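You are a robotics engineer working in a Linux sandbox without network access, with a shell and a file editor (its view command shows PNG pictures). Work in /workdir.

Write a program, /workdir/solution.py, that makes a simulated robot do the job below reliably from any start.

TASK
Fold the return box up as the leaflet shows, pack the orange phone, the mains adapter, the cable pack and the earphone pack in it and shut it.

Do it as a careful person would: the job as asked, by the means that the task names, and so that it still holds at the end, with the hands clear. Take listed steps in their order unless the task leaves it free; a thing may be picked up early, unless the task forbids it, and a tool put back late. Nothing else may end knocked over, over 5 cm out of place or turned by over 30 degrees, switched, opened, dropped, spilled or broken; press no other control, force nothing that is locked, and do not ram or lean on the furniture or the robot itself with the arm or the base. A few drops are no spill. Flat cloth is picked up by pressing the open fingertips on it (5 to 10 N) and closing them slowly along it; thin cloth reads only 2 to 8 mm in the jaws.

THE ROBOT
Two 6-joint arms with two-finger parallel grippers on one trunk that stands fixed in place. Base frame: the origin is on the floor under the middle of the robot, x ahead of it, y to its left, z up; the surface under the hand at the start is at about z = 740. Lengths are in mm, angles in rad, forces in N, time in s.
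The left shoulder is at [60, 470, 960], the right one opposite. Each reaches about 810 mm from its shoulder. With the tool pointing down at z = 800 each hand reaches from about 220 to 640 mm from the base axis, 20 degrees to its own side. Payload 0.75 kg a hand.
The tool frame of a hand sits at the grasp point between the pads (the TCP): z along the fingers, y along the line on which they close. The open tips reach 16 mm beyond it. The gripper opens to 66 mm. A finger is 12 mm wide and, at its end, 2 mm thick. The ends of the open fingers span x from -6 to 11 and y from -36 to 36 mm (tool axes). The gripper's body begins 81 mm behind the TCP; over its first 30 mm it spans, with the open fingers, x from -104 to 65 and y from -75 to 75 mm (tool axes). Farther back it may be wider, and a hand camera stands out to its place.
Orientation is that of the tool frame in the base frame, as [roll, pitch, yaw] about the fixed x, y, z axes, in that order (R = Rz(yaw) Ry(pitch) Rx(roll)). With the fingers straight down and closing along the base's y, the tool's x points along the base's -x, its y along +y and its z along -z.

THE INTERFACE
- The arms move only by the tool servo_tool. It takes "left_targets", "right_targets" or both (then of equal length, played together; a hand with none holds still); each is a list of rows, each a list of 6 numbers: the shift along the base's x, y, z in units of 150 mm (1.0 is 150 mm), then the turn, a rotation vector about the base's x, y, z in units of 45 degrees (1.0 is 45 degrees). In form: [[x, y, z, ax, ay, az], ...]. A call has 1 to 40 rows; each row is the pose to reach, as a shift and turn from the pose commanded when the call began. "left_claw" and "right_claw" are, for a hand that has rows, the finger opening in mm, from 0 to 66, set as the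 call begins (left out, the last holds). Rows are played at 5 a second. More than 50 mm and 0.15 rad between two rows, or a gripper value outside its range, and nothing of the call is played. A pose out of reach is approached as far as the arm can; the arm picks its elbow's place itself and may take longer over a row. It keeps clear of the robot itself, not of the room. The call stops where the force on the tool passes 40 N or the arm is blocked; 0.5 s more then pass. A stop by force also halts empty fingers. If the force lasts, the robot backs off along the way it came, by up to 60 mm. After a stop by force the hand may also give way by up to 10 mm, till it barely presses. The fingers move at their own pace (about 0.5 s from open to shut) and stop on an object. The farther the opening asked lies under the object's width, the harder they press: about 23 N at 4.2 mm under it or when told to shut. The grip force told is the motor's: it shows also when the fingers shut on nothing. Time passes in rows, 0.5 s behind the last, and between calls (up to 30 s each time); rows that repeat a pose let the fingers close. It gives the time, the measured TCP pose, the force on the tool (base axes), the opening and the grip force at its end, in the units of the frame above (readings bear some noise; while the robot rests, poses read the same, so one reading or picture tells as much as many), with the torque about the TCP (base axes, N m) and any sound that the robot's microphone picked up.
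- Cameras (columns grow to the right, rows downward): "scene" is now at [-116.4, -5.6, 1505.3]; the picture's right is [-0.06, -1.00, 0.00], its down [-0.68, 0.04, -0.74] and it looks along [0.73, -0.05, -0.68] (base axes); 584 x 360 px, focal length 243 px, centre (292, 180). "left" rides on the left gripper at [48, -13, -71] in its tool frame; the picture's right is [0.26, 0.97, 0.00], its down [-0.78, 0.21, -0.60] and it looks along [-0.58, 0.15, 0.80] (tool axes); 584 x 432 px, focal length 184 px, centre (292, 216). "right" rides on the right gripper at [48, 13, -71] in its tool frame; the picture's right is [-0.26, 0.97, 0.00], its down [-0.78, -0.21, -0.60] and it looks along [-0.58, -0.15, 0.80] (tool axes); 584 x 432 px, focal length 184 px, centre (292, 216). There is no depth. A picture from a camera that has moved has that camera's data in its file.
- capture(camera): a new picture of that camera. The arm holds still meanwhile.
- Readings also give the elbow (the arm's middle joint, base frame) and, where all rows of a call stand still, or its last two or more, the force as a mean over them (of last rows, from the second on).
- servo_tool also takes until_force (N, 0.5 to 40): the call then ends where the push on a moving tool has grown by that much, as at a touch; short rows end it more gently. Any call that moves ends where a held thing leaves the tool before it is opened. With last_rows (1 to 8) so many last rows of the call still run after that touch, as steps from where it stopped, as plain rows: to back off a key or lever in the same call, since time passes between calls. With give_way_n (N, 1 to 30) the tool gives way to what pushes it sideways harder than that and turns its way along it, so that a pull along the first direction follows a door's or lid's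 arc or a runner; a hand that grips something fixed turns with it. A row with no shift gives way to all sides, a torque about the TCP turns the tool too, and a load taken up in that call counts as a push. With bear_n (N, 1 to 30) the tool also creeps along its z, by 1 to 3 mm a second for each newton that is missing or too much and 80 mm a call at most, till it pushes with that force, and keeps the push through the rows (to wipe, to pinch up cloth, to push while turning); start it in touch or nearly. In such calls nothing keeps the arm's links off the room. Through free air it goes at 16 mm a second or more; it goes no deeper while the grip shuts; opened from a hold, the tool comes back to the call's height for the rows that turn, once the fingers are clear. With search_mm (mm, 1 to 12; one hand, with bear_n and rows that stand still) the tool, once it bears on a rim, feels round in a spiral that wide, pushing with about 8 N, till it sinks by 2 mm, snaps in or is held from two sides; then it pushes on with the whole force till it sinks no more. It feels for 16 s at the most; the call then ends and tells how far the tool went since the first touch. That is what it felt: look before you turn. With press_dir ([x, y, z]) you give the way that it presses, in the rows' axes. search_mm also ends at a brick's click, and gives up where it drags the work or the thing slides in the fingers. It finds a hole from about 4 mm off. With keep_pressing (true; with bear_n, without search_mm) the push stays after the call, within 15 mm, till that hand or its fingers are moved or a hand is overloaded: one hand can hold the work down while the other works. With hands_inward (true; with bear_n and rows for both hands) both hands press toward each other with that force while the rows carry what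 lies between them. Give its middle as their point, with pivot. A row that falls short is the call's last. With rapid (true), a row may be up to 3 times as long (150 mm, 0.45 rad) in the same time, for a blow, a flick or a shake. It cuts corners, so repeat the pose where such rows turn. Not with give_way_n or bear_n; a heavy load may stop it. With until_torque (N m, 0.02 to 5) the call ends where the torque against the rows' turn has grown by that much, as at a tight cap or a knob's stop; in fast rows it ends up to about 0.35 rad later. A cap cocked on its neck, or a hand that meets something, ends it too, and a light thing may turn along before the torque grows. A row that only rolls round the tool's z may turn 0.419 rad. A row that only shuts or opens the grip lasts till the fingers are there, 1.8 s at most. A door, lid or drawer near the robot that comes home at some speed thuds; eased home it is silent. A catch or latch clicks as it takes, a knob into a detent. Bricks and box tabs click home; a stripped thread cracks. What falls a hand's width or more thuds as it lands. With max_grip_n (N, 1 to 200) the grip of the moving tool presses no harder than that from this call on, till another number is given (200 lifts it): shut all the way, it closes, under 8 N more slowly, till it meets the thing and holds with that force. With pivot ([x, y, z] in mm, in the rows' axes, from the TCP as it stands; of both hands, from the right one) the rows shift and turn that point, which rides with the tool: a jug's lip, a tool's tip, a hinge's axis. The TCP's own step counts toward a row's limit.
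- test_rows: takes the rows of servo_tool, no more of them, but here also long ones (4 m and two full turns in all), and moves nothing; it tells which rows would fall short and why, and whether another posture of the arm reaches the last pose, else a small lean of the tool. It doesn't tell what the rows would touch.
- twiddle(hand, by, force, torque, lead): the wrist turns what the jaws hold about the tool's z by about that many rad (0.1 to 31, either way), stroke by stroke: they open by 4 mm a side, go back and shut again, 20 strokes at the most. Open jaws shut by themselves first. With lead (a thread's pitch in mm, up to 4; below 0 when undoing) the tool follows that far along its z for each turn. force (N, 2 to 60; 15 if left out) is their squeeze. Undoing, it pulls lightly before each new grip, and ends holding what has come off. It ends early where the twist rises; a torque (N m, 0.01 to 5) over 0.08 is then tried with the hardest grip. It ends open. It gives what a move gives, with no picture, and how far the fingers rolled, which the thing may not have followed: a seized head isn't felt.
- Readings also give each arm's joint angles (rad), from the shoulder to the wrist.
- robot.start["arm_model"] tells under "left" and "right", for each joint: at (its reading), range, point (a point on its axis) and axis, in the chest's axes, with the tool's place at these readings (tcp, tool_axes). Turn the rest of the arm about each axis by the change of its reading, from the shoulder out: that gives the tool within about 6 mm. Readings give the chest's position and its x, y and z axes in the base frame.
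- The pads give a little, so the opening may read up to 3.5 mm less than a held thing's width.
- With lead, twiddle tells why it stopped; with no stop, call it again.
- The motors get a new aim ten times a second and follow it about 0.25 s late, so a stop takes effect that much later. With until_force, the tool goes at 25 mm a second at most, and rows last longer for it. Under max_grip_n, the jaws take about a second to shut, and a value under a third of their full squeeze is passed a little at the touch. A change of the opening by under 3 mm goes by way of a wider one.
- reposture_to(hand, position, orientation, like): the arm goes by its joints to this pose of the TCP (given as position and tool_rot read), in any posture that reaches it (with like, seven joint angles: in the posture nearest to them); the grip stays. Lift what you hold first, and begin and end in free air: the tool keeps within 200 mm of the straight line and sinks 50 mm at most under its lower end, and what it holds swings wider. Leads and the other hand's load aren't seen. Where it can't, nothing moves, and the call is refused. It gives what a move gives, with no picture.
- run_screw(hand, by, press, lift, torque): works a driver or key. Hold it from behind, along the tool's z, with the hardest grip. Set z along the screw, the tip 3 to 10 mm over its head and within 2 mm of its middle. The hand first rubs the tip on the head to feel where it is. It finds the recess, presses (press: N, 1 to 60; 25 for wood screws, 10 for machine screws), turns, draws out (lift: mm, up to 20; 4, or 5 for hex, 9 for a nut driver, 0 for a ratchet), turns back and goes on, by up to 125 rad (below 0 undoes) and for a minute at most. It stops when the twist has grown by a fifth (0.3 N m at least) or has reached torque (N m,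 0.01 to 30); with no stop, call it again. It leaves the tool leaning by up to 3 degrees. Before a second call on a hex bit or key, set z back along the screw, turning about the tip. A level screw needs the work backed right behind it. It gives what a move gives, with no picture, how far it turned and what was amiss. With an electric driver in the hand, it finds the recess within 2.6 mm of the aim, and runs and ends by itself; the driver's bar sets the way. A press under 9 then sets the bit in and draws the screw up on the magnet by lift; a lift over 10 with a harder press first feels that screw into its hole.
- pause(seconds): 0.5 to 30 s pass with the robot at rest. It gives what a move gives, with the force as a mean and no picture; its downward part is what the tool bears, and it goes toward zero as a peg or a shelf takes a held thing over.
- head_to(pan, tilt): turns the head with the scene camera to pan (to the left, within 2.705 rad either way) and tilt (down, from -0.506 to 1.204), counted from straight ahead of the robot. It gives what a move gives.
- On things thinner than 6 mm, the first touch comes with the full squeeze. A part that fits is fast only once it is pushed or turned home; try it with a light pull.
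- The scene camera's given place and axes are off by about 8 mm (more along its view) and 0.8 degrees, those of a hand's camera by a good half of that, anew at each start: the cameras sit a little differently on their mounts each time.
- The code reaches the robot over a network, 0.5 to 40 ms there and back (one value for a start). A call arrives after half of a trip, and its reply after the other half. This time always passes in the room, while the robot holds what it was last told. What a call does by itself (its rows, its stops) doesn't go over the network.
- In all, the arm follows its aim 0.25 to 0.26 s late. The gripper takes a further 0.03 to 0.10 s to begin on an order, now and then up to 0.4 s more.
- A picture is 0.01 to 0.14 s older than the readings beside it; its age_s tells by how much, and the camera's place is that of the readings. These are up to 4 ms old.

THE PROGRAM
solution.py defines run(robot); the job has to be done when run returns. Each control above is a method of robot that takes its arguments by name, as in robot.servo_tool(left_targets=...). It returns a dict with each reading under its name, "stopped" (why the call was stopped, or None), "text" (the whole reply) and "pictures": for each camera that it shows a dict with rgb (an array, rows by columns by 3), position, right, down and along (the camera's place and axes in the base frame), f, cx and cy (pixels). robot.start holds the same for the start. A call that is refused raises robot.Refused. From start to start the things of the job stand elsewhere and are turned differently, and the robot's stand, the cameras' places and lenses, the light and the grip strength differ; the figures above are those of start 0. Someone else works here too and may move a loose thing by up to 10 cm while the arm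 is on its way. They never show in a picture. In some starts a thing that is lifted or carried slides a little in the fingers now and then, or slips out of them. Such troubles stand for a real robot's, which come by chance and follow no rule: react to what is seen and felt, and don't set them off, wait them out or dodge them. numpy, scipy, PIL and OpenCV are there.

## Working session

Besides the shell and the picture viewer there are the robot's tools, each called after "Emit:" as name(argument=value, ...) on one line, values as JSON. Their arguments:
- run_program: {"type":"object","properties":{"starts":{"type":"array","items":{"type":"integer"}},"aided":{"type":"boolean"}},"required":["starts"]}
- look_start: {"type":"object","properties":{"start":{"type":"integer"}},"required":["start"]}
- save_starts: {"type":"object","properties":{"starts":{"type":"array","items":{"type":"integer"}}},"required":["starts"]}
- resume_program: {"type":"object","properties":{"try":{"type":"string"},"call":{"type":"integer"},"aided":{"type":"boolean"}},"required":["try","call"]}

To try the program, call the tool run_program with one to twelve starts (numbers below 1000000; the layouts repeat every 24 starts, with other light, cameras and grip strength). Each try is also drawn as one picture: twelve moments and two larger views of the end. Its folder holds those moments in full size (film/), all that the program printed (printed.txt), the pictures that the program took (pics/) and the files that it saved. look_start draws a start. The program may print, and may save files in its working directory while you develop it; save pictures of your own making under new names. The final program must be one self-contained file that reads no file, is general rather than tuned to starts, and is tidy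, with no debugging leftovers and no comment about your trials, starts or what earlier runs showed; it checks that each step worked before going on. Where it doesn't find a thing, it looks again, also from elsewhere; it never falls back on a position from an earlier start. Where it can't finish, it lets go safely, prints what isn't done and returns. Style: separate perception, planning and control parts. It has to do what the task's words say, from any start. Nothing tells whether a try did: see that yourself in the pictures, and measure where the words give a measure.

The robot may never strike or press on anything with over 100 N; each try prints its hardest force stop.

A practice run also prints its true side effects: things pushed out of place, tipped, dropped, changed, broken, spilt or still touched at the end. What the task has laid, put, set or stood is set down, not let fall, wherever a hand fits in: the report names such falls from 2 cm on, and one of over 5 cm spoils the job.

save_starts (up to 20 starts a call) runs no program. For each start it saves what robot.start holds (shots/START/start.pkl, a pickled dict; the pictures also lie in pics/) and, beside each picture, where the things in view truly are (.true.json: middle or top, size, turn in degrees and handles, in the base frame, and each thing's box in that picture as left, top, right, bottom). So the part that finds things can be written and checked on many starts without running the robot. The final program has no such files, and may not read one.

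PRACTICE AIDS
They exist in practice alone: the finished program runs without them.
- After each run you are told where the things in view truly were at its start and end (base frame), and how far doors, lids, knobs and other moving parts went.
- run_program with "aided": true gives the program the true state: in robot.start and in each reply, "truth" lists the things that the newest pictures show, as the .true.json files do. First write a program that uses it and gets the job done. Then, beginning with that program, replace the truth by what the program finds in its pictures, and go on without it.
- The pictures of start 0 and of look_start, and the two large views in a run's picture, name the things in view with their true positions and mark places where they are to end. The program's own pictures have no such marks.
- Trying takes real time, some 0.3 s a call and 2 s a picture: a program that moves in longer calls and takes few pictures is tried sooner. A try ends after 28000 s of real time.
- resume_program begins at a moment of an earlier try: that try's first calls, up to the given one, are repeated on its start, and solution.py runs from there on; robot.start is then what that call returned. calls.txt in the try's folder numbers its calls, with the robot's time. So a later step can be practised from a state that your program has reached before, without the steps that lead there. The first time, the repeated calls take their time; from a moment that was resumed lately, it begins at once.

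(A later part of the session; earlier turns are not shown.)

```bash
cd /workdir && cat src/plan.py src/job.py src/packer.py
```

```text
from blank import *

SHOULDERS = {"left": np.array([60.0, 470.0, 960.0]), "right": np.array([60.0, -470.0, 960.0])}
TIP_Z, TIP_X, TIP_HALF_WIDTH = 16.0, 4.0, 5.0
PAD_SPLAY = 4.5
WIDE = 66.0
RAMP = 7.0


class Stance:
    """A fingertip's place, the hand's lean and its push, all in the blank's frame.

    lean gives the degrees by which the hand leans toward x and toward y; the fingers close at right
    angles to across. With finger, tip is the pad's end of the finger that lies in that direction.
    The camera lies on the shoulder's side, or toward across if the stance is fixed.
    """

    def __init__(self, tip, lean, across, finger=None, opening=0.0, push=(0, 0, 0), lowest=False, fixed=False):
        self.tip, self.lean, self.across = np.array(tip, float), np.array(lean, float), np.array(across, float)
        self.finger, self.opening, self.push, self.lowest = finger, opening, np.array(push, float), lowest
        self.fixed = fixed

    def but(self, shift=(0, 0, 0), **changes):
        other = Stance(**{**vars(self), **changes})
        other.tip = other.tip + shift
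        return other

    def back(self, distance):
        """The same stance, drawn back along the fingers."""
        return self.but(distance * unit(np.r_[np.tan(np.radians(self.lean)), 1.0]))

    def pose(self, place, hand):
        """The tool's pose in the base frame, with the blank's frame at place, and the tip in tool axes."""
        axes, tip = place[:3, :3], apply(place, self.tip)
        z = -unit(axes @ np.r_[np.tan(np.radians(self.lean)), 1.0])
        y = unit(np.cross(z, axes @ self.across))
        if not self.fixed and (axes @ self.across)[:2] @ (SHOULDERS[hand] - tip)[:2] < 0:
            y = -y
        x = np.cross(y, z)
        point = np.array([TIP_X, 0.0, TIP_Z])
        if self.lowest:
            point[0] -= TIP_HALF_WIDTH * np.sign(x[2])
        if self.finger is not None:
            point[1] = self.opening / 2 * np.sign(y @ axes @ self.finger)
        tool = np.c_[x, y, z]
        return frame(tool, tip - tool @ point), point


def lean_of(outward, ramp, along):
    """Lean of a hand that tips outward by ramp and, about its closing line, by the vector along."""
    return outward[:2] * ramp + np.degrees(np.arctan(np.tan(np.radians(along)) / np.cos(np.radians(ramp))))


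def hold_stance(x, y, lean, press=0.0):
    """Both open fingertips on a flat panel."""
    return Stance((x, y, HALF_CARD), lean, EY, opening=WIDE, push=-press * UP, lowest=True)


def blend(keys, step):
    """Crease angles that lead through the given sets of angles in steps of about so many degrees."""
    keys = [np.array(k, float) for k in keys]
    rows = [keys[0]]
    for first, last in zip(keys, keys[1:]):
        count = int(np.abs(last - first).sum() / step) + 1
        rows += [first + (last - first) * (k + 1) / count for k in range(count)]
    return rows


class Edge:
    """The free edge at the end of a run of panels whose parent lies flat, worked with the outer finger's pad."""

    def __init__(self, names, shift, along, opening=WIDE):
        self.names, self.along, self.opening = list(names), np.array(along, float), opening
        self.panel = PANELS[self.names[-1]]
        self.outward = self.panel.outward
        self.end = self.panel.hinge + shift + self.panel.length * self.outward - HALF_CARD * UP

    def radial(self, angle):
        return np.cos(np.radians(angle)) * self.outward + np.sin(np.radians(angle)) * UP

    def corner(self, angles):
        """The edge's outer corner."""
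        return apply(folded(dict(zip(self.names, angles)))[self.names[-1]], self.end)

    def stance(self, angles, margin=0.0, gap=0.0, push=(0, 0, 0), ramp=RAMP, opening=WIDE):
        """The pad lies gap outside the edge, with its tip margin past it."""
        tip = self.corner(angles) + gap * self.outward - margin * self.radial(max(sum(angles), 90 - ramp - PAD_SPLAY))
        tip[2] = max(tip[2], -HALF_CARD)
        return Stance(tip, lean_of(self.outward, ramp, self.along), self.panel.axis, self.outward, opening, push, True)

    def prise(self, rest, top, squeeze, opening):
        """Raise the edge by the pad's hold on it."""
        return [self.stance(a, 0, 0, -self.outward * squeeze, RAMP, opening)
                for a in blend([rest, top], 2.0)[1:]]

    def bending_force(self, angles, rest, margin):
        """The push at the edge that bends the crease which gives way first."""
        lengths = np.cumsum([PANELS[n].length for n in self.names][::-1])[::-1] - margin
        forces = [crease_torque(n, a, r) / length for n, a, r, length in zip(self.names, angles, rest, lengths)]
        return forces[0] if angles[0] < 85 else forces[-1]

    def sweep(self, keys, ramp=RAMP):
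        """Push an edge that stands off the table on through the given sets of angles."""
        margin, stances = min(10.0, self.corner(keys[0])[2] + HALF_CARD), []
        for angles in blend(keys, 6.0):
            slope = sum(angles)
            push = self.radial(slope + 90) * (self.bending_force(angles, keys[0], margin * (slope > 85)) + np.interp(slope, [125, 150], [0, 3]))
            push -= self.radial(slope) * np.interp(slope, [35, 70], [4.0, 0.0])
            lean = np.interp(slope, [30, 90], [RAMP, ramp])
            stances.append(self.stance(angles, margin, 0, push, lean, self.opening if slope > 45 else WIDE))
        return stances


def plough(edge, start, radius, top, ramp=35.0, force=4.0):
    """The outer fingertip slides in under a raised edge and lifts it on an arc about the first crease."""
    hinge = PANELS[edge.names[0]].hinge - HALF_CARD * UP + (edge.end @ edge.panel.axis) * edge.panel.axis
    lean = lean_of(edge.outward, ramp, edge.along)
    way = [(r, 0.0, -2 * edge.outward) for r in np.arange(start, radius, -4.0)]
    way += [(radius, a, edge.radial(a + 90) * force) for a in np.r_[np.arange(0, top - 2, 6.0), top]]
    return [Stance(hinge + r * edge.radial(a), lean, edge.panel.axis, edge.outward, WIDE, push, True) for r, a, push in way]


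def ear_swing(name, side_angle, rest, top, height=22.0, radius=46.0):
    """Shut fingers swing an ear in about its upright crease."""
    panel = PANELS[name]
    sign, end = np.sign(panel.hinge[:2])
    spot = np.array([sign * (99 + height), panel.hinge[1], 0.0]) + panel.outward * radius
    rows, lean = [], 35.0 if end > 0 else 20.0
    for angle in np.r_[np.arange(min(rest, 75) - 16, top - 3, 9.0), top]:
        place = folded({panel.parent: side_angle, name: angle})[name]
        rows.append(Stance(apply(place, spot) - place[:3, 2] * np.interp(angle, [0, 90], [14, 7]), (0, end * lean), EY))
    return rows


def side_push(side):
    """Shut fingers push a side wall upright from outside."""
    sign = SIDES[side]
    return [Stance((sign * x, -35, 38), (0, -25), EY) for x in (128, 120, 112, 106, 102, 100)]


def on_inner_wall(keys):
    """The inner fingertip bears on the inner wall, so far from its crease; the outer one comes to back the front wall."""
    stances = []
    for *angles, radius in blend(keys, 8.0):
        place, slope = folded(dict(zip(FRONT, angles)))["inner wall"], sum(angles) - 180
        tip = apply(place, [0, -130 - radius, -HALF_CARD]) - np.interp(slope, [-45, 0], [2, 0]) * EY
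        lean = np.interp(slope, [0, 60], [26, 2]) if radius > 31 else 26.0
        opening = 52.0 if radius < 31 or slope < 0 else 4 * np.ceil((tip[1] + 77) / np.cos(np.radians(lean)) / 4)
        force = 75 / (radius + 7) if angles[0] > 86 else 2.5 * (len(stances) > 0)
        stances.append(Stance(tip, (0, -lean), EX, EY, opening, force * place[:3, 2]))
    return stances


def roll_over(rest):
    """Roll the inner wall over the ears, bearing close by its crease at first so that the wall top's crease gives."""
    wall, top = rest[0], min(0.4 * (rest[1] + rest[2]), 15.0)
    inner = rest[1] + rest[2] - top
    close = np.interp(inner, [20, 60], [6, 2])
    return on_inner_wall([(wall, top, inner, close), (88, top + 6, inner, close), (89, 48, inner + 2, close),
                          (89, 54, inner + 4, 32), (89, 92, min(inner + 8, 50), 32), (89, 95, 55, 32)])


def roll_again(wall):
    """The inner wall hangs over the ears already: the outer fingertip raises the front wall, then the inner comes down."""
    places = [folded({"front wall": angle})["front wall"] for (angle,) in blend([[wall - 6], [89]], 5.0)]
    rows = [Stance(apply(place, [0, -109, -HALF_CARD]), (0, -42), EX, -EY, 62.0, 2.0 * place[:3, 2]) for place in places]
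    rows += [rows[-1].but(lean=(0, -lean), opening=opening) for lean, opening in ((34, 56.0), (26, 50.0), (20, 44.0))]
    return rows + on_inner_wall([(89, 70, 50, 32), (89, 92, 45, 32), (89, 95, 55, 32)])


def reach_behind():
    """The inner fingertip slides down the inner wall to the base, just beyond the wall's lower edge."""
    return [Stance((0, y, z), (0, 3), EX, EY, 32.0) for y, z in ((-48, 17), (-47, 12), (-46, 7), (-46, 3))]


def pinch_wall():
    """The outer finger stays on the front wall while the inner one draws the tabs over the base."""
    return [Stance((0, -76, z), (0, 3), EX, -EY, opening) for opening, z in ((26, 3), (22, 3), (18, 6), (14, 10), (10, 15))]


def wall_grip(opening=34.0):
    """The fingers astride the finished front wall, which serves as a handle."""
    return Stance((0, -70.5, 24), (5, 0), EX, opening=opening, fixed=True)


def lid_point(back, lid, x, along, depth=-HALF_CARD):
    """A point so far along the lid from its hinge, and so deep under its middle plane."""
    return apply(folded({"back wall": back, "lid": lid})["lid"], [x, 123 + along, depth])


def on_flap(back, flap, opening, pull=0.0):
    """The fingers astride the flap; a pull keeps the lid in line with the back wall."""
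    place = folded({"back wall": back, "flap": flap})["flap"]
    tip = apply(place, [0, 276, 0]) + pull * rot([np.radians(back), 0, 0])[:, 1]
    return Stance(tip, (8, 90 - back - flap), EX, opening=opening)


def push_lid(keys, x=0.0, along=122.0, lean=44.0):
    """Shut fingers push the lid's back through the given angles of the back wall and the lid."""
    return [Stance(lid_point(b, l, x, along, -5.0), (0, lean), EY) for b, l in blend(keys, 7.0)]


def backstop(end):
    """Both fingertips stand against the front wall (-1) or the back wall (1) from outside."""
    return Stance((0, end * 81, 28), (0, end * 38), EY, opening=WIDE)


def spanning(inner, outer, push=0.0):
    """The fingertips at two points of the box's middle plane, the outer one toward the front."""
    span = inner - outer
    return Stance(outer, (0, -np.degrees(np.arctan2(span[2], span[1]))), EX, -EY, np.linalg.norm(span), (0, push, -push))


def astride_corner(lid, flap, gap=0.0, push=0.0):
    """One fingertip lies on the lid and one on the flap, on either side of their crease."""
    flap_place = folded({"back wall": 89, "lid": lid, "flap": flap})["flap"]
    return spanning(lid_point(89, lid, 0, 114, -HALF_CARD - gap), apply(flap_place, [0, 284, -HALF_CARD - gap]), push)


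def lower_lid():
    """The inner fingertip keeps the lid down and lowers it, while the outer one leaves the flap over the front wall."""
    keys = ((80, -31, -17), (80, -39, -11), (81, -48, -4), (82, -57, 0), (85, -57, 0), (88, -57, 0), (91, -57, 0))
    return [spanning(lid_point(89, lid, 0, 112), lid_point(89, lid, 0, 112) + (0, y, z)).but(push=-2 * UP) for lid, y, z in keys]
from eyes import *
from folder import *
from packer import *


class Unfinished(Exception):
    """The job cannot go on."""


class Job:
    """The steps in the leaflet's order. Each is checked in the pictures and tried again if it did not take."""

    def __init__(self, robot):
        self.arms = Arms(robot)
        self.eyes = Eyes(robot, self.arms)
        self.hands = Hands(self.arms, self.eyes)
        self.packer = Packer(self.hands)
        self.box, self.folder, self.layout = self.eyes.box, None, None
        self.packed = []

    def review(self):
        """With the hands out of the way, look the box over."""
        self.hands.park()
        if not self.eyes.find_box(5.0):
            raise Unfinished("the box is not in sight")

    def step(self, task, done, work, tries=4, needed=True):
        """Work till done(n) holds; it may ask for less after n tries."""
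        for count in range(tries + 1):
            if done(count):
                return
            if count < tries:
                try:
                    work()
                    self.review()
                except Trouble as trouble:
                    print(f"Trouble while trying to {task}: {trouble}")
                    self.box.mistrust()
                    self.hands.withdraw()
                    self.review()
        if needed:
            raise Unfinished(f"could not {task}")

    def lies_at(self, place, count):
        miss = difference(place, self.box.place)
        return np.linalg.norm(miss[:2]) < 7 + 3 * count and np.degrees(abs(miss[5])) < 3 + 1.5 * count

    def short(self, names, angle):
        return [name for name in names if self.box.angles[name] < angle or not self.box.knows([name])]

    def stands(self, names, angle, slack=3.0):
        return lambda count: not self.short(names, angle - slack * count)

    def find_loose_items(self):
        self.eyes.read_table()
        missing = self.eyes.find_items([name for name in ITEMS if name not in self.packed])
        if missing:
            print("Not in sight:", ", ".join(missing))

    def get_ready(self):
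        """Find the blank, and let each hand's camera learn its arm's errors from it."""
        self.hands.park()
        if not self.eyes.find_blank():
            raise Unfinished("the blank is not in sight")
        for hand in HANDS:
            for pose in survey_poses(hand, apply(self.box.place, [0, 61, 0])):
                self.arms.go({hand: pose}, rest=2)
                self.eyes.look(hand, 0.0)
            self.arms.go({hand: PARKING[hand]})
        self.review()
        self.find_loose_items()
        self.folder = Folder(self.hands)
        self.layout = Layout(self.eyes.table, self.box, self.eyes.items)

    def make_room(self):
        def in_the_way():
            area = self.layout.work_area()
            return [name for name, pose in self.eyes.items.items() if (footprint(item_corners(name, pose)) & area).any()]

        def is_clear(count):
            if count:
                self.find_loose_items()
            return not in_the_way()

        self.step("make room for the blank", is_clear,
                  lambda: self.packer.set_aside(in_the_way()[0], self.layout.work_area()), 7, needed=False)

    def place_blank(self):
        self.step("lay the blank straight", lambda count: self.lies_at(self.layout.home, count),
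                  lambda: self.folder.drag_blank(self.layout.home), needed=False)

    def keep_blank(self):
        if not self.lies_at(self.layout.home, 4):
            self.place_blank()

    def place_box(self, place):
        self.step("slide the box", lambda count: self.lies_at(place, count), lambda: self.folder.slide_box(place), 3, needed=False)

    def fold_sides(self):
        for side in SIDES:
            self.keep_blank()
            self.step(f"fold up the {side} side", self.stands([f"{side} side"], 83), lambda: self.folder.fold_side(side), 5)

    def fold_ears(self):
        front, back = ([f"{side} {end} ear" for side in SIDES] for end in ("front", "back"))
        self.keep_blank()
        self.step("fold in the back ears", self.stands(back, 84), lambda: self.folder.fold_back_ears(self.short(back, 84)))
        self.step("fold in the front ears", self.stands(front, 72), lambda: self.folder.fold_front_ears(self.short(front, 72)))

    def fold_front(self):
        self.keep_blank()
        self.step("lock the front wall", lambda count: self.folder.clicks() and not self.short(["front wall"], 80),
                  self.folder.fold_front, 4)
        for name, angle in LOCKED.items():
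            self.box.expect(name, angle, FIRM / 2)

    def crease_lid(self):
        self.place_box(self.layout.lid)
        for side in SIDES:
            self.step(f"crease the {side} wing", self.stands([f"{side} wing"], 91, 1.5), lambda: self.folder.crease_wing(side), 5)
        self.step("crease the flap", self.stands(["flap"], 58), self.folder.crease_flap, 5)

    def raise_back(self):
        ears = [f"{side} back ear" for side in SIDES]
        self.place_box(self.layout.closing)
        self.step("square the back ears", self.stands(ears, 89, 2.0), lambda: self.folder.fold_back_ears(self.short(ears, 89)), 2, False)
        self.step("raise the back wall", self.stands(["back wall"], 34, 2.0), self.folder.raise_back)

    def pack_item(self, name):
        def is_in(count):
            self.find_loose_items()
            return name in self.eyes.items and lies_inside(name, self.eyes.items[name], self.box.place, count / 2)

        def work():
            if name not in self.eyes.items:
                raise Trouble(f"the {name} is not in sight")
            pose = self.eyes.items[name]
            hand = nearer_hand(pose)
            if packing_grip(name, pose, hand, self.arms[hand].chain):
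                self.packer.pack(name, hand)
            else:
                self.packer.set_aside(name, box_footprint([self.box.place], self.box.angles, 50.0))

        self.step(f"pack the {name}", is_in, work, 6)
        self.packed.append(name)

    def pack(self):
        self.place_box(self.layout.packing)
        for name in SLOTS:
            self.pack_item(name)
        self.eyes.items.clear()
        self.place_box(self.layout.closing)

    def shut(self):
        def work():
            self.folder.shut()
            self.review()
            self.folder.inspect_lid()

        self.step("shut the box", lambda count: self.box.knows(["back wall", "lid"]) and self.folder.lid_slope() > 175, work)

    STAGES = ("get_ready", "make_room", "place_blank", "fold_sides", "fold_ears", "fold_front", "crease_lid", "raise_back", "pack", "shut")
from hands import *

LOW_CARRY, OVER_WALL = 30.0, 60.0


class Packer:
    """Picks the items up and sets them down, and carries them no higher than it must."""

    def __init__(self, hands):
        self.hands, self.arms, self.eyes, self.box = hands, hands.arms, hands.eyes, hands.box

    def move(self, hand, poses, speed=30.0, **options):
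        starts = [self.arms[hand].goal] + poses
        self.arms.follow({hand: [p for a, b in zip(starts, poses) for p in line(a, b, speed)]}, **options)

    def in_box(self, name):
        return self.eyes.items[name][2, 3] > TABLE_Z + 1

    def pick(self, name, hand, choose):
        """Look at the item from above till it stays where it was seen, then take it. Return the grip."""
        arm, height = self.arms[hand], 85.0
        arm.contact = np.array([TIP_X, 0.0, TIP_Z])
        for _ in range(6):
            pose = self.eyes.items[name]
            grip = choose(name, pose, hand, arm.chain)
            if grip is None:
                raise Trouble(f"the {name} lies too far out")
            self.move(hand, [raised(grip.tool, height)], claws={hand: WIDE})
            if not self.eyes.see_item(hand, name):
                raise Trouble(f"the {name} is not where it was")
            stayed = np.linalg.norm(self.eyes.items[name][:2, 3] - pose[:2, 3]) < 14
            if stayed and height < 85:
                break
            height = 85.0 if not stayed else 58.0 if self.in_box(name) else 38.0
        grip = choose(name, self.eyes.items[name], hand, arm.chain) or grip
        opening = min(WIDE, grip.width + (10 if self.in_box(name) else 20))
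        self.move(hand, [raised(grip.tool, height - 8)], 10.0, claws={hand: opening})
        self.move(hand, [grip.tool], 8.0, touch=[hand])
        if arm.pose()[2, 3] > grip.tool[2, 3] + 7:
            raise Trouble(f"a finger came down on the {name}")
        self.arms.follow({hand: []}, {hand: 0.0}, touch=[hand], rest=3)
        if abs(arm.opening - grip.width + 1) > 5:
            raise Trouble(f"the {name} is not in the grip")
        self.arms.carrying = True
        self.eyes.items.pop(name)
        return grip

    def holds(self, grip):
        return self.arms[grip.hand].opening > grip.width - 8

    def carry(self, grip, poses, speed=22.0):
        """Take the item through these poses; if the hand is stopped on the way, set it down where it is."""
        try:
            self.move(grip.hand, [grip.tool_for(pose) for pose in poses], speed)
        except Trouble:
            self.arms.follow({grip.hand: []}, touch=[grip.hand], rest=3)
            if self.holds(grip):
                self.arms.touch_down([grip.hand], 90.0)
            raise
        if not self.holds(grip):
            raise Trouble(f"the {grip.name} slipped out")

    def regauge(self, grip):
        """The item may have slid between the fingers."""
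        tool = self.arms[grip.hand].pose()
        held = tool @ grip.in_hand
        slid = self.eyes.see_held(grip.hand, grip.name, upright(*held[:2, 3], heading(held[:3, 0]), held[2, 3]))
        grip.in_hand = grip.in_hand @ frame(None, (slid, 0, 0))

    def put(self, grip, pose):
        hand, arm = grip.hand, self.arms[grip.hand]
        self.carry(grip, [raised(pose, 10.0)], 12.0)
        self.arms.carrying = False
        self.move(hand, [raised(grip.tool_for(pose), -0.5)], 4.0, touch=[hand])
        self.arms.follow({hand: []}, {hand: arm.opening + 8}, touch=[hand], rest=2)
        self.eyes.items[grip.name] = pose
        self.move(hand, [raised(arm.goal, 60.0)], 14.0)

    def set_aside(self, name, keep_clear):
        """Move an item to the nearest free place outside these ground cells."""
        hand, table = nearer_hand(self.eyes.items[name]), self.eyes.table
        bare = table.bare | (footprint(item_corners(name, self.eyes.items[name]), 20.0) & (clearance(table.top) > 6))
        for other, pose in self.eyes.items.items():
            bare &= ~footprint(item_corners(other, pose), 8.0) | (other == name)
        grip = self.pick(name, hand, any_grip)
        lift = OVER_WALL if grip.item[2, 3] > TABLE_Z + 1 else LOW_CARRY
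        spot = free_spot(grip, bare & ~keep_clear, bare | box_footprint([self.box.place], {}, 20.0), self.arms[hand].chain)
        spot = grip.item if spot is None else spot
        self.carry(grip, [raised(grip.item, lift), raised(spot, lift)])
        self.put(grip, spot)

    def pack(self, name, hand):
        grip = self.pick(name, hand, packing_grip)
        slot = slot_pose(name, self.box.place, hand)
        if grip.item[2, 3] > TABLE_Z + 1:
            way = [raised(grip.item, LOW_CARRY)]
        else:
            gate = gate_pose(name, self.box.place, hand)
            way = [raised(grip.item, LOW_CARRY), raised(gate, LOW_CARRY), raised(gate, OVER_WALL)]
        self.carry(grip, way + [raised(slot, OVER_WALL - 15 * (len(way) == 1))])
        self.regauge(grip)
        slot = slot_pose(name, self.box.place, hand)
        self.carry(grip, [raised(slot, 40.0)], 12.0)
        self.put(grip, slot)
```

```bash
cd /workdir && cat src/eyes.py src/things.py src/layout.py
```

```text
from things import *


class Eyes:
    """Takes the pictures, and keeps track of the box, the items and the table."""

    HEAD_POSES = ((0.0, 0.85), (0.25, 0.9), (-0.25, 0.9), (0.0, 0.7))

    def __init__(self, robot, arms):
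        self.robot, self.arms = robot, arms
        self.box = Tracker(robot.start, arms)
        self.items, self.table, self.scene, self.head = {}, None, None, None

    def take(self, camera):
        picture = self.robot.capture(camera=camera)["pictures"][camera]
        return self.box.view(camera, picture, [item_corners(name, pose, 2.0) for name, pose in self.items.items()])

    def follow_box(self, view, shift):
        """Fit the box to a view. True if it fits, False if not, None if too little of it is in sight."""
        for slid in (shift, 12.0):
            self.box.loosen(slid)
            seen = self.box.update(view)
            if seen is not False:
                break
        for hand in HANDS:
            self.arms[hand].recalibrate(self.box.state[self.box.JOINTS[hand]])
        return seen

    def look(self, camera, shift=3.0):
        return self.follow_box(self.take(camera), shift)

    def scenes(self):
        """Views of the whole table, each from another pose of the head."""
        for pan, tilt in self.HEAD_POSES:
            if self.head != (pan, tilt):
                self.robot.head_to(pan=pan, tilt=tilt)
                self.head = pan, tilt
            self.scene = self.take("scene")
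            yield self.scene

    def find_blank(self):
        return any(self.box.find_blank(view) for view in self.scenes())

    def find_box(self, shift):
        """Find the box again after it was worked on or moved."""
        spots = [self.box.state[self.box.PLACE].copy()]
        return any(self.follow_box(view, shift) or self.box.find(view, spots, 140, 1.0) for view in self.scenes())

    def read_table(self):
        beside = box_footprint([self.box.place], self.box.angles, 40.0)
        self.table = Table(self.scene, beside | self.table.bare if self.table else beside, self.table)
        self.box.outline.table_edge = self.table.edge

    def floors(self, view):
        """The heights at which an item may lie, each with its part of the ground grid and of the picture."""
        base = box_corners(self.box.place, {}, "base")
        panels, inside = np.zeros((2, *view.light.shape), np.uint8)
        for name in PANELS:
            view.fill(panels, box_corners(self.box.place, self.box.angles, name))
        view.fill(inside, np.vstack([base, base + 30 * UP]))
        return (TABLE_Z, self.table.top & ~footprint(base) & (GROUND[..., 0] < 720), panels == 0), (TABLE_Z + 2 * HALF_CARD, footprint(base), inside > 0)

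    def search(self, view, name, within=True):
        others = [footprint(item_corners(other, pose)) for other, pose in self.items.items() if other != name]
        for floor, cells, pixels in self.floors(view):
            cells = cells & within & ~np.any(others, 0)
            pose = find_item(view, name, cells, pixels, floor) if cells.any() else None
            if pose is not None:
                self.items[name] = pose
                return True
        return False

    def find_items(self, names):
        """Find the items in the last scene view, or else in new ones; return those that stay unseen."""
        for name in names:
            self.items.pop(name, None)
        missing = [name for name in names if not self.search(self.scene, name)]
        for view in self.scenes() if missing else ():
            self.follow_box(view, 1.0)
            missing = [name for name in missing if not self.search(view, name)]
            if not missing:
                break
        return missing

    def see_item(self, hand, name):
        """Refine an item's pose with a hand's camera, searching farther out if it has been moved."""
        view = self.take(hand)
        self.follow_box(view, 0.5)
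        distance = np.linalg.norm(GROUND - self.items[name][:2, 3], axis=2)
        return self.search(view, name, distance < 35) or self.search(view, name, distance < 150)

    def see_held(self, hand, name, pose):
        """How far a level item that should be at pose has slid along itself in the hand."""
        self.items[name] = pose
        view = self.take(hand)
        self.follow_box(view, 1.5)
        return slid_by(view, name, pose)
from see import *

CELL = 4.0
DARK = 0  # dev
GROUND = np.stack(np.meshgrid(np.arange(170, 820, CELL), np.arange(-620, 620, CELL), indexing="ij"), -1)


def from_above(view, image, height=TABLE_Z):
    """An image as it lies on the ground grid at this height; zero where the view does not reach."""
    pixels, depth = view.project(np.dstack([GROUND, np.full(GROUND.shape[:2], height)]))
    return sample(image.astype(np.float32), pixels) * view.shows(pixels, depth)


def local_light(view, size):
    """How much lighter each pixel is than its surroundings, which are some times size (pixels) wide."""
    light = np.where(view.robot, view.table_light, view.light).astype(np.float32)
    small = cv2.resize(light, None, fx=min(5 / size, 1.0), fy=min(5 / size, 1.0), interpolation=cv2.INTER_AREA)
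    around = cv2.medianBlur((small * 40).round().astype(np.uint8), 13).astype(np.float32) / 40
    return view.light - cv2.resize(around, light.shape[::-1])


def item_colours(view, name, size, on_table):
    """How much each pixel has the colour that marks this item, and how much any of its colours."""
    red, green, light = view.tint[..., 0], view.tint[..., 1], local_light(view, size)
    dark = ramp(light, -0.25, -0.55)
    white = ramp(light, 0.04, 0.18) * ramp(np.abs(red), 0.3, 0.2)
    black = dark if on_table else ramp(view.light - view.table_light, 0.0, -0.3)
    black = (black * ramp(np.abs(view.tint).max(2), 0.26, 0.16) * ~view.robot).astype(np.float32)
    print_wide = cv2.getStructuringElement(cv2.MORPH_ELLIPSE, (2 * int(min(size, 90) / 8) + 1,) * 2)
    mark, other = {
        "orange phone": (ramp(red, 0.55, 0.75) * ramp(green - 0.6 * red, 0.03, -0.05), dark),
        "mains adapter": (cv2.morphologyEx(black, cv2.MORPH_CLOSE, print_wide), 0.0),
        "cable pack": (ramp(np.minimum(green - red / 2, green - red), 0.07, 0.2), white),
        "earphone pack": (ramp(np.minimum(red / 2 - green, -green), 0.07, 0.22), white),
    }[name]
    return (mark * ~view.robot).astype(np.float32), np.maximum(mark, other).astype(np.float32)


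class ItemFit:
    """Fits an item's block to a picture, by the steps of colour round its outline and the colours on it."""

    def __init__(self, view, name, floor, distance):
        self.view, self.name, self.size, self.floor = view, name, np.array(ITEMS[name]), floor
        self.mark, self.body = item_colours(view, name, self.size[0] * view.focal / distance, floor == TABLE_Z)
        self.colours = np.dstack([view.light, 1.5 * view.tint]).astype(np.float32)
        self.clear = (~view.robot).astype(np.float32)
        self.corners = np.array([(1, -1), (1, 1), (-1, 1), (-1, -1)]) * self.size[:2] / 2

    def rims(self, spots):
        """Pixels on the outline for each spot (x, y, yaw), and their outward normals."""
        cos, sin = np.cos(spots[:, 2:]), np.sin(spots[:, 2:])
        x, y = self.corners.T
        first = np.stack([spots[:, :1] + cos * x - sin * y, spots[:, 1:2] + sin * x + cos * y], -1)
        second = np.roll(first, -1, 1)
        facing = np.sum((second - first)[..., ::-1] * [1, -1] * (self.view.pose[:2, 3] - first), -1) > 0
        height = self.floor + np.where(facing, 0.0, self.size[2])[..., None]
        a, b = (self.view.project(np.concatenate([p, height], -1))[0] for p in (first, second))
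        normal = (b - a)[..., ::-1] * [-1, 1] / (np.linalg.norm(b - a, axis=-1, keepdims=True) + 1e-9)
        return a[:, :, None] + (b - a)[:, :, None] * np.linspace(0.14, 0.86, 7)[:, None], normal[:, :, None]

    def scores(self, spots, width):
        pixels, normal = self.rims(spots)
        inner, outer = pixels - width * normal, pixels + width * normal
        step = np.linalg.norm(sample(self.colours, inner) - sample(self.colours, outer), axis=-1)
        body = sample(self.body, inner - normal) - sample(self.body, outer + normal)
        seen = sample(self.clear, outer) * sample(self.clear, inner) * self.view.shows(pixels, np.inf)
        return np.mean(seen * (step / (step + 0.25) + 0.6 * body) + (1 - seen) * 0.25, axis=(1, 2))

    def best(self, centre, span):
        """The best spot within span of centre, and its score."""
        scale = self.view.focal / self.view.project(np.r_[centre, self.floor])[1]
        step = max(span / 7, 3.0)
        shifts = np.arange(-span, span + 1, step)
        spots = block(centre[0] + shifts, centre[1] + shifts, np.arange(0, np.pi, 0.13))
        scores = self.scores(spots, max(1.0, 0.7 * step * scale))
        found = []
        for _ in range(3):
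            spot, size = spots[scores.argmax()], np.array([step, step, 0.13])
            scores[np.abs(np.sin(spots[:, 2] - spot[2])) < 0.45] = -1
            for _ in range(5):
                size /= 2
                tries = spot + block(*[np.arange(-2, 3)] * 3) * size
                near = self.scores(tries, max(0.9, size[0] * scale))
                spot = tries[near.argmax()]
            found.append((near.max(), spot))
        return max(found, key=lambda pair: pair[0])

    def marked(self, spot):
        """The shares of the block's picture, and of a ring round it, that have the item's colour."""
        masks = np.zeros((3, *self.mark.shape), np.uint8)
        for mask, margin in zip(masks, (0, 5, 18)):
            self.view.fill(mask, item_corners(self.name, upright(*spot, self.floor), margin))
        return [np.sum(self.mark * mask) / max(np.sum(self.clear * mask), 1) for mask in (masks[0], masks[2] > masks[1])]


def find_item(view, name, allowed, pixels, floor):
    """The item's pose, if the view shows it in the allowed cells and pixels. In the box it has no rivals."""
    length, _, height = ITEMS[name]
    fit = ItemFit(view, name, floor, np.linalg.norm(np.r_[GROUND[allowed].mean(0), floor] - view.pose[:3, 3]))
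    fit.mark *= pixels
    marks = from_above(view, fit.mark, floor + height / 2)
    blobs = cv2.GaussianBlur(marks, (0, 0), 0.25 * length / CELL) - cv2.GaussianBlur(marks, (0, 0), 0.7 * length / CELL)
    blobs *= allowed
    found = []
    while len(found) < 5 and blobs.max() > 0.03:
        centre = GROUND[np.unravel_index(blobs.argmax(), blobs.shape)]
        blobs[np.linalg.norm(GROUND - centre, axis=2) < length] = 0
        score, spot = fit.best(centre, max(21.0, 0.38 * length))
        inside, around = fit.marked(spot)
        if inside > (0.12 if name != "mains adapter" else 0.55 if floor == TABLE_Z else 0.3):
            found.append((score - 0.8 * around, spot))
    view.note = [round(float(s), 2) for s, _ in found] or getattr(view, 'note', '')  # dev
    view.found = found  # dev
    score, spot = max(found, key=lambda pair: pair[0], default=(0.0, None))
    least = 0.62 if floor > TABLE_Z or view.camera in HANDS else 0.88 if name == "mains adapter" else 0.75
    return upright(*spot, floor) if score > least else None


def slid_by(view, name, pose):
    """How far a held item lies along its length from where it should be."""
    shifts = np.arange(-26.0, 26.5, 1.0)
    spots = np.c_[pose[:2, 3] + shifts[:, None] * pose[:2, 0], np.full(len(shifts), heading(pose[:3, 0]))]
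    scores = ItemFit(view, name, pose[2, 3], np.linalg.norm(pose[:3, 3] - view.pose[:3, 3])).scores(spots, 2.5)
    return shifts[scores.argmax()] if scores.max() > max(0.45, scores[np.abs(shifts) < 5].max() + 0.1) else 0.0


def footprint(points, margin=0.0):
    """The ground cells within margin of the points' convex outline."""
    mask = np.zeros(GROUND.shape[:2], np.uint8)
    cells = (np.asarray(points)[:, :2] - GROUND[0, 0])[:, ::-1] / CELL
    cv2.fillConvexPoly(mask, cv2.convexHull((cells * 8).round().astype(np.int32)), 1, shift=3)
    return clearance(mask == 0) <= margin if margin else mask > 0


def clearance(free):
    """For each ground cell, the distance to the nearest one that is not free."""
    return cv2.distanceTransform(free.astype(np.uint8), cv2.DIST_L2, 5) * CELL


def at_cells(grid, points):
    return sample(grid.astype(np.float32), (np.asarray(points)[..., :2] - GROUND[0, 0])[..., ::-1] / CELL)


def box_footprint(places, angles, margin):
    """The ground cells within margin of the box at any of these places."""
    covered = np.any([footprint(box_corners(place, angles, name)) for place in places for name in PANELS], 0)
    return clearance(~covered) <= margin


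class Table:
    """What a scene view shows of the table round the box: its top, its bare parts and its front edge."""

    def __init__(self, view, beside, former=None):
        light = cv2.GaussianBlur(view.light, (0, 0), 0.8)
        rough = np.hypot(cv2.Sobel(light, cv2.CV_32F, 1, 0), cv2.Sobel(light, cv2.CV_32F, 0, 1)) / 8
        tint = np.abs(cv2.GaussianBlur(view.tint, (0, 0), 1.2)).max(2)
        plain = (rough < 0.025) & (tint < 0.06) & (np.abs(light - view.table_light + 0.16) < 0.38) & ~view.robot
        plain = (from_above(view, plain) > 0.5) & (GROUND[..., 0] > PLATFORM_X)
        plain = cv2.morphologyEx(plain.astype(np.uint8), cv2.MORPH_OPEN, np.ones((3, 3), np.uint8))
        _, labels = cv2.connectedComponents(plain, connectivity=4)
        joined = np.isin(labels, np.flatnonzero(np.bincount(labels[beside & (plain > 0)], minlength=1) > 25))
        if former:
            self.edge, self.top = former.edge, former.top
        else:
            self.edge, right = self.front_edge(view, joined), np.percentile(GROUND[joined][:, 1], 0.3) - 4
            self.top = (GROUND[..., 0] > self.edge) & (GROUND[..., 1] > right) & (GROUND[..., 1] < 540)
        self.bare = self.top & (plain > 0) & (joined | (GROUND[..., 0] < 540))

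    @staticmethod
    def front_edge(view, bare):
        lit = from_above(view, view.light - view.table_light + 0.45) > 0
        top = (lit & (clearance(~bare) < 16) & (from_above(view, view.card) < 0.2))[:40, np.abs(GROUND[0, :, 1]) < 380]
        firsts = GROUND[top.argmax(0)[top.any(0)], 0, 0]
        common = firsts[(np.abs(firsts[:, None] - firsts) <= CELL).sum(1).argmax()]
        return float(firsts[np.abs(firsts - common) <= CELL].mean() - CELL / 2)
from plan import *
from things import *

PARKING = {hand: frame(np.diag([-1.0, 1, -1]), [334, side * 430, 986]) for hand, side in zip(HANDS, (1, -1))}
LID_SHIFT = 130.0
PACKING_TURN = 75.0
GRIP_HEIGHT, GRIP_LEAN = 5.0, 12.0
FOLDED = {**{name: 90.0 for name in CREASES}, "back wall": 0.0, "lid": 0.0, "flap": 0.0}

# For each item: its middle in the box (x toward the hand that packs it) and the grip's place along it.
SLOTS = {"earphone pack": ((-41.0, 32.0), 19.0), "cable pack": ((37.0, 32.0), -22.0),
         "orange phone": ((-27.0, -23.0), 12.0), "mains adapter": ((57.0, -23.0), -4.0)}


def survey_poses(hand, centre):
    """Poses from which a hand's camera sees the flat blank from many sides."""
    side = frame(np.diag([-1.0, 1 if hand == "left" else -1, 1]),
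                 [np.clip(centre[0], 370, 420), np.clip(centre[1], -40, 40), TABLE_Z])
    views = (((0, 120, 110), (0, 10), EY), ((110, 60, 90), (7, 25), EY), ((-100, 70, 100), (-7, 36), EY),
             ((70, 60, 100), (5, 30), EX), ((90, 110, 100), (25, 0), EX - 0.5 * EY))
    return [Stance(*view).pose(side, hand)[0] for view in views]


class Layout:
    """Where on the table the box lies for each part of the work."""

    def __init__(self, table, box, items):
        self.box, self.edge = box, table.edge
        known = np.any([box_footprint([box.place], {}, 16.0)]
                       + [footprint(item_corners(name, pose), 22.0) for name, pose in items.items()], 0)
        self.room = clearance(table.bare | known | (GROUND[..., 0] < 520))
        self.home = self.best(0.0, ["near side", "far side", "far wing"])
        self.lid = self.best(LID_SHIFT, ["near wing", "far wing"])
        self.closing = self.spot(max(375.0, self.edge + 112), 0.0)
        self.packing = self.spot(max(375.0, self.edge + 100), 0.0, PACKING_TURN)

    def spot(self, x, y, turn=0.0):
        """A place for the box: y counts toward its front, and turn (degrees) swings the lid away from the robot."""
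        sign = self.box.mirror
        return self.box.place_at([x, sign * y, sign * np.radians(turn - 90)])

    def best(self, y, names):
        """The near edge must lie well on the table or well over its rim, and the far ones clear of things."""
        def cost(x):
            corners = [box_corners(self.spot(x, y), {}, name) for name in names]
            inside = corners[0][:, 0].min() - self.edge
            cramped = max(0.0, 22 - at_cells(self.room, np.vstack(corners[1:])).min())
            return abs(x - 398) + 2 * cramped + 100 * (-12 < inside < 17) + 10 * max(0.0, 242 - corners[0][:, 0].min())
        return self.spot(min(np.arange(370.0, 440.0, 2.0), key=cost), y)

    def work_area(self):
        """The ground that the blank and the fingers will sweep."""
        way = box_footprint(slide_path(self.box.place, self.home, 25.0), {}, 8.0)
        return way | box_footprint([self.home], {}, 26.0) | box_footprint([self.lid], FOLDED, 36.0)


def slide_path(start, goal, step):
    move = difference(goal, start)
    count = int((np.linalg.norm(move[:3]) + 200 * abs(move[5])) / step) + 1
    return [displaced(start, move * (k + 1) / count) for k in range(count)]


def nearer_hand(pose):
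    return min(HANDS, key=lambda hand: np.linalg.norm(SHOULDERS[hand] - pose[:3, 3]))


def toward_shoulder(pose, hand):
    """The same item's frame, with its x on the shoulder's side."""
    return pose if pose[:2, 0] @ (SHOULDERS[hand] - pose[:3, 3])[:2] > 0 else pose @ upright(0, 0, np.pi, 0)


def reachable(chain, pose, spare=12.0):
    return all(chain.spare_reach(p) > spare and chain.wrist_bend(p) > 0.25 for p in (pose, raised(pose, 50)))


class Grip:
    """A way to take an item: the tool's pose, and the item's pose once the fingers have squared it."""

    def __init__(self, name, pose, hand, along, lean=(GRIP_LEAN, 0.0), twist=0.0, endwise=False):
        self.name, self.hand = name, hand
        self.width = ITEMS[name][0 if endwise else 1]
        quarter = upright(0, 0, np.pi / 2 * endwise, 0)
        held = toward_shoulder(pose @ quarter, hand) @ turn_about((along, 0, 0), UP * np.radians(twist))
        height = GRIP_HEIGHT + self.width / 2 * np.sin(np.radians(abs(lean[1]))) * 0.7
        self.tool = Stance((along, 0, height), lean, EX, fixed=True).pose(held, hand)[0]
        self.item = held @ inverse(quarter)
        self.in_hand = inverse(self.tool) @ self.item

    def tool_for(self, pose):
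        return pose @ inverse(self.in_hand)

    def fingertips(self, tool, opening):
        return apply(tool, block((-6, 14), (-opening / 2 - 6, opening / 2 + 6), TIP_Z))


def packing_grip(name, pose, hand, chain):
    """The grip with which the item can go into its slot; None if it lies too far out for that."""
    grip = Grip(name, pose, hand, SLOTS[name][1])
    return grip if reachable(chain, grip.tool) else None


def any_grip(name, pose, hand, chain):
    """The most upright grip that the arm reaches."""
    length = ITEMS[name][0]
    ways = [(lean + 1.5 * abs(twist) + 3 * abs(tilt) + along + 12 * endwise, along, (lean, tilt), twist, endwise)
            for lean in (8, 20, 32, 44) for tilt in (0, -9, 9) for twist in (0, -14, 14, -26, 26)
            for endwise in ((False, True) if length < 56 else (False,))
            for along in (0.0, ITEMS[name][endwise] / 2 - 12)]
    for spare in (12.0, 3.0):
        for _, *way in sorted(ways):
            grip = Grip(name, pose, hand, *way)
            if reachable(chain, grip.tool, spare):
                return grip
    return None


def free_spot(grip, free, bare, chain):
    """The nearest pose for a held item that lies on free ground and from which it can be packed later."""
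    room, finger_room = clearance(free), clearance(bare)
    length, width, _ = ITEMS[grip.name]
    outline = block(np.linspace(-length / 2, length / 2, 5), (-width / 2, width / 2), 0)
    cells = GROUND[room > width / 2][::2]
    spots = [(np.linalg.norm(cell - grip.item[:2, 3]) + 25 * abs(turn), *cell, turn)
             for cell in cells for turn in np.radians(np.arange(-90, 91, 22.5))]
    for margin in (14.0, 5.0):
        for _, x, y, turn in sorted(spots)[:12000]:
            pose = upright(x, y, heading(grip.item[:3, 0]) + turn, TABLE_Z)
            if at_cells(room, apply(pose, outline)).min() < margin:
                continue
            tool, outward = grip.tool_for(pose), (pose[:3, 3] - SHOULDERS[grip.hand]) * [1, 1, 0]
            later = Grip(grip.name, pose, grip.hand, SLOTS[grip.name][1])
            if (at_cells(finger_room, grip.fingertips(tool, grip.width + 8)).min() > 0 and tool[:3, 0] @ unit(outward) < 0.5
                    and reachable(chain, tool) and reachable(chain, later.tool, 25.0)):
                return pose
    return None


def slot_pose(name, place, hand):
    """The item's pose in the box, with its x on the shoulder's side."""
    (x, y), _ = SLOTS[name]
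    sign = np.sign(place[:2, 0] @ (SHOULDERS[hand] - place[:3, 3])[:2])
    middle = apply(place, [sign * x, y, HALF_CARD])
    return upright(*middle[:2], heading(sign * place[:3, 0]), middle[2])


def lies_inside(name, pose, place, slack=0.0):
    """Whether the item lies on the base and leaves room for the wings and the flap."""
    x, y, _ = apply(inverse(place), item_corners(name, pose)).T
    return np.abs(x).max() < 93 + slack and -60 - slack < y.min() and y.max() < 80


def gate_pose(name, place, hand):
    """Where an item waits beside the box before it goes over the side wall."""
    slot = slot_pose(name, place, hand)
    sign = np.sign(slot[:3, 0] @ place[:3, 0])
    return frame(slot[:3, :3], apply(place, [sign * (125 + ITEMS[name][0] / 2), -10, -HALF_CARD]))
```

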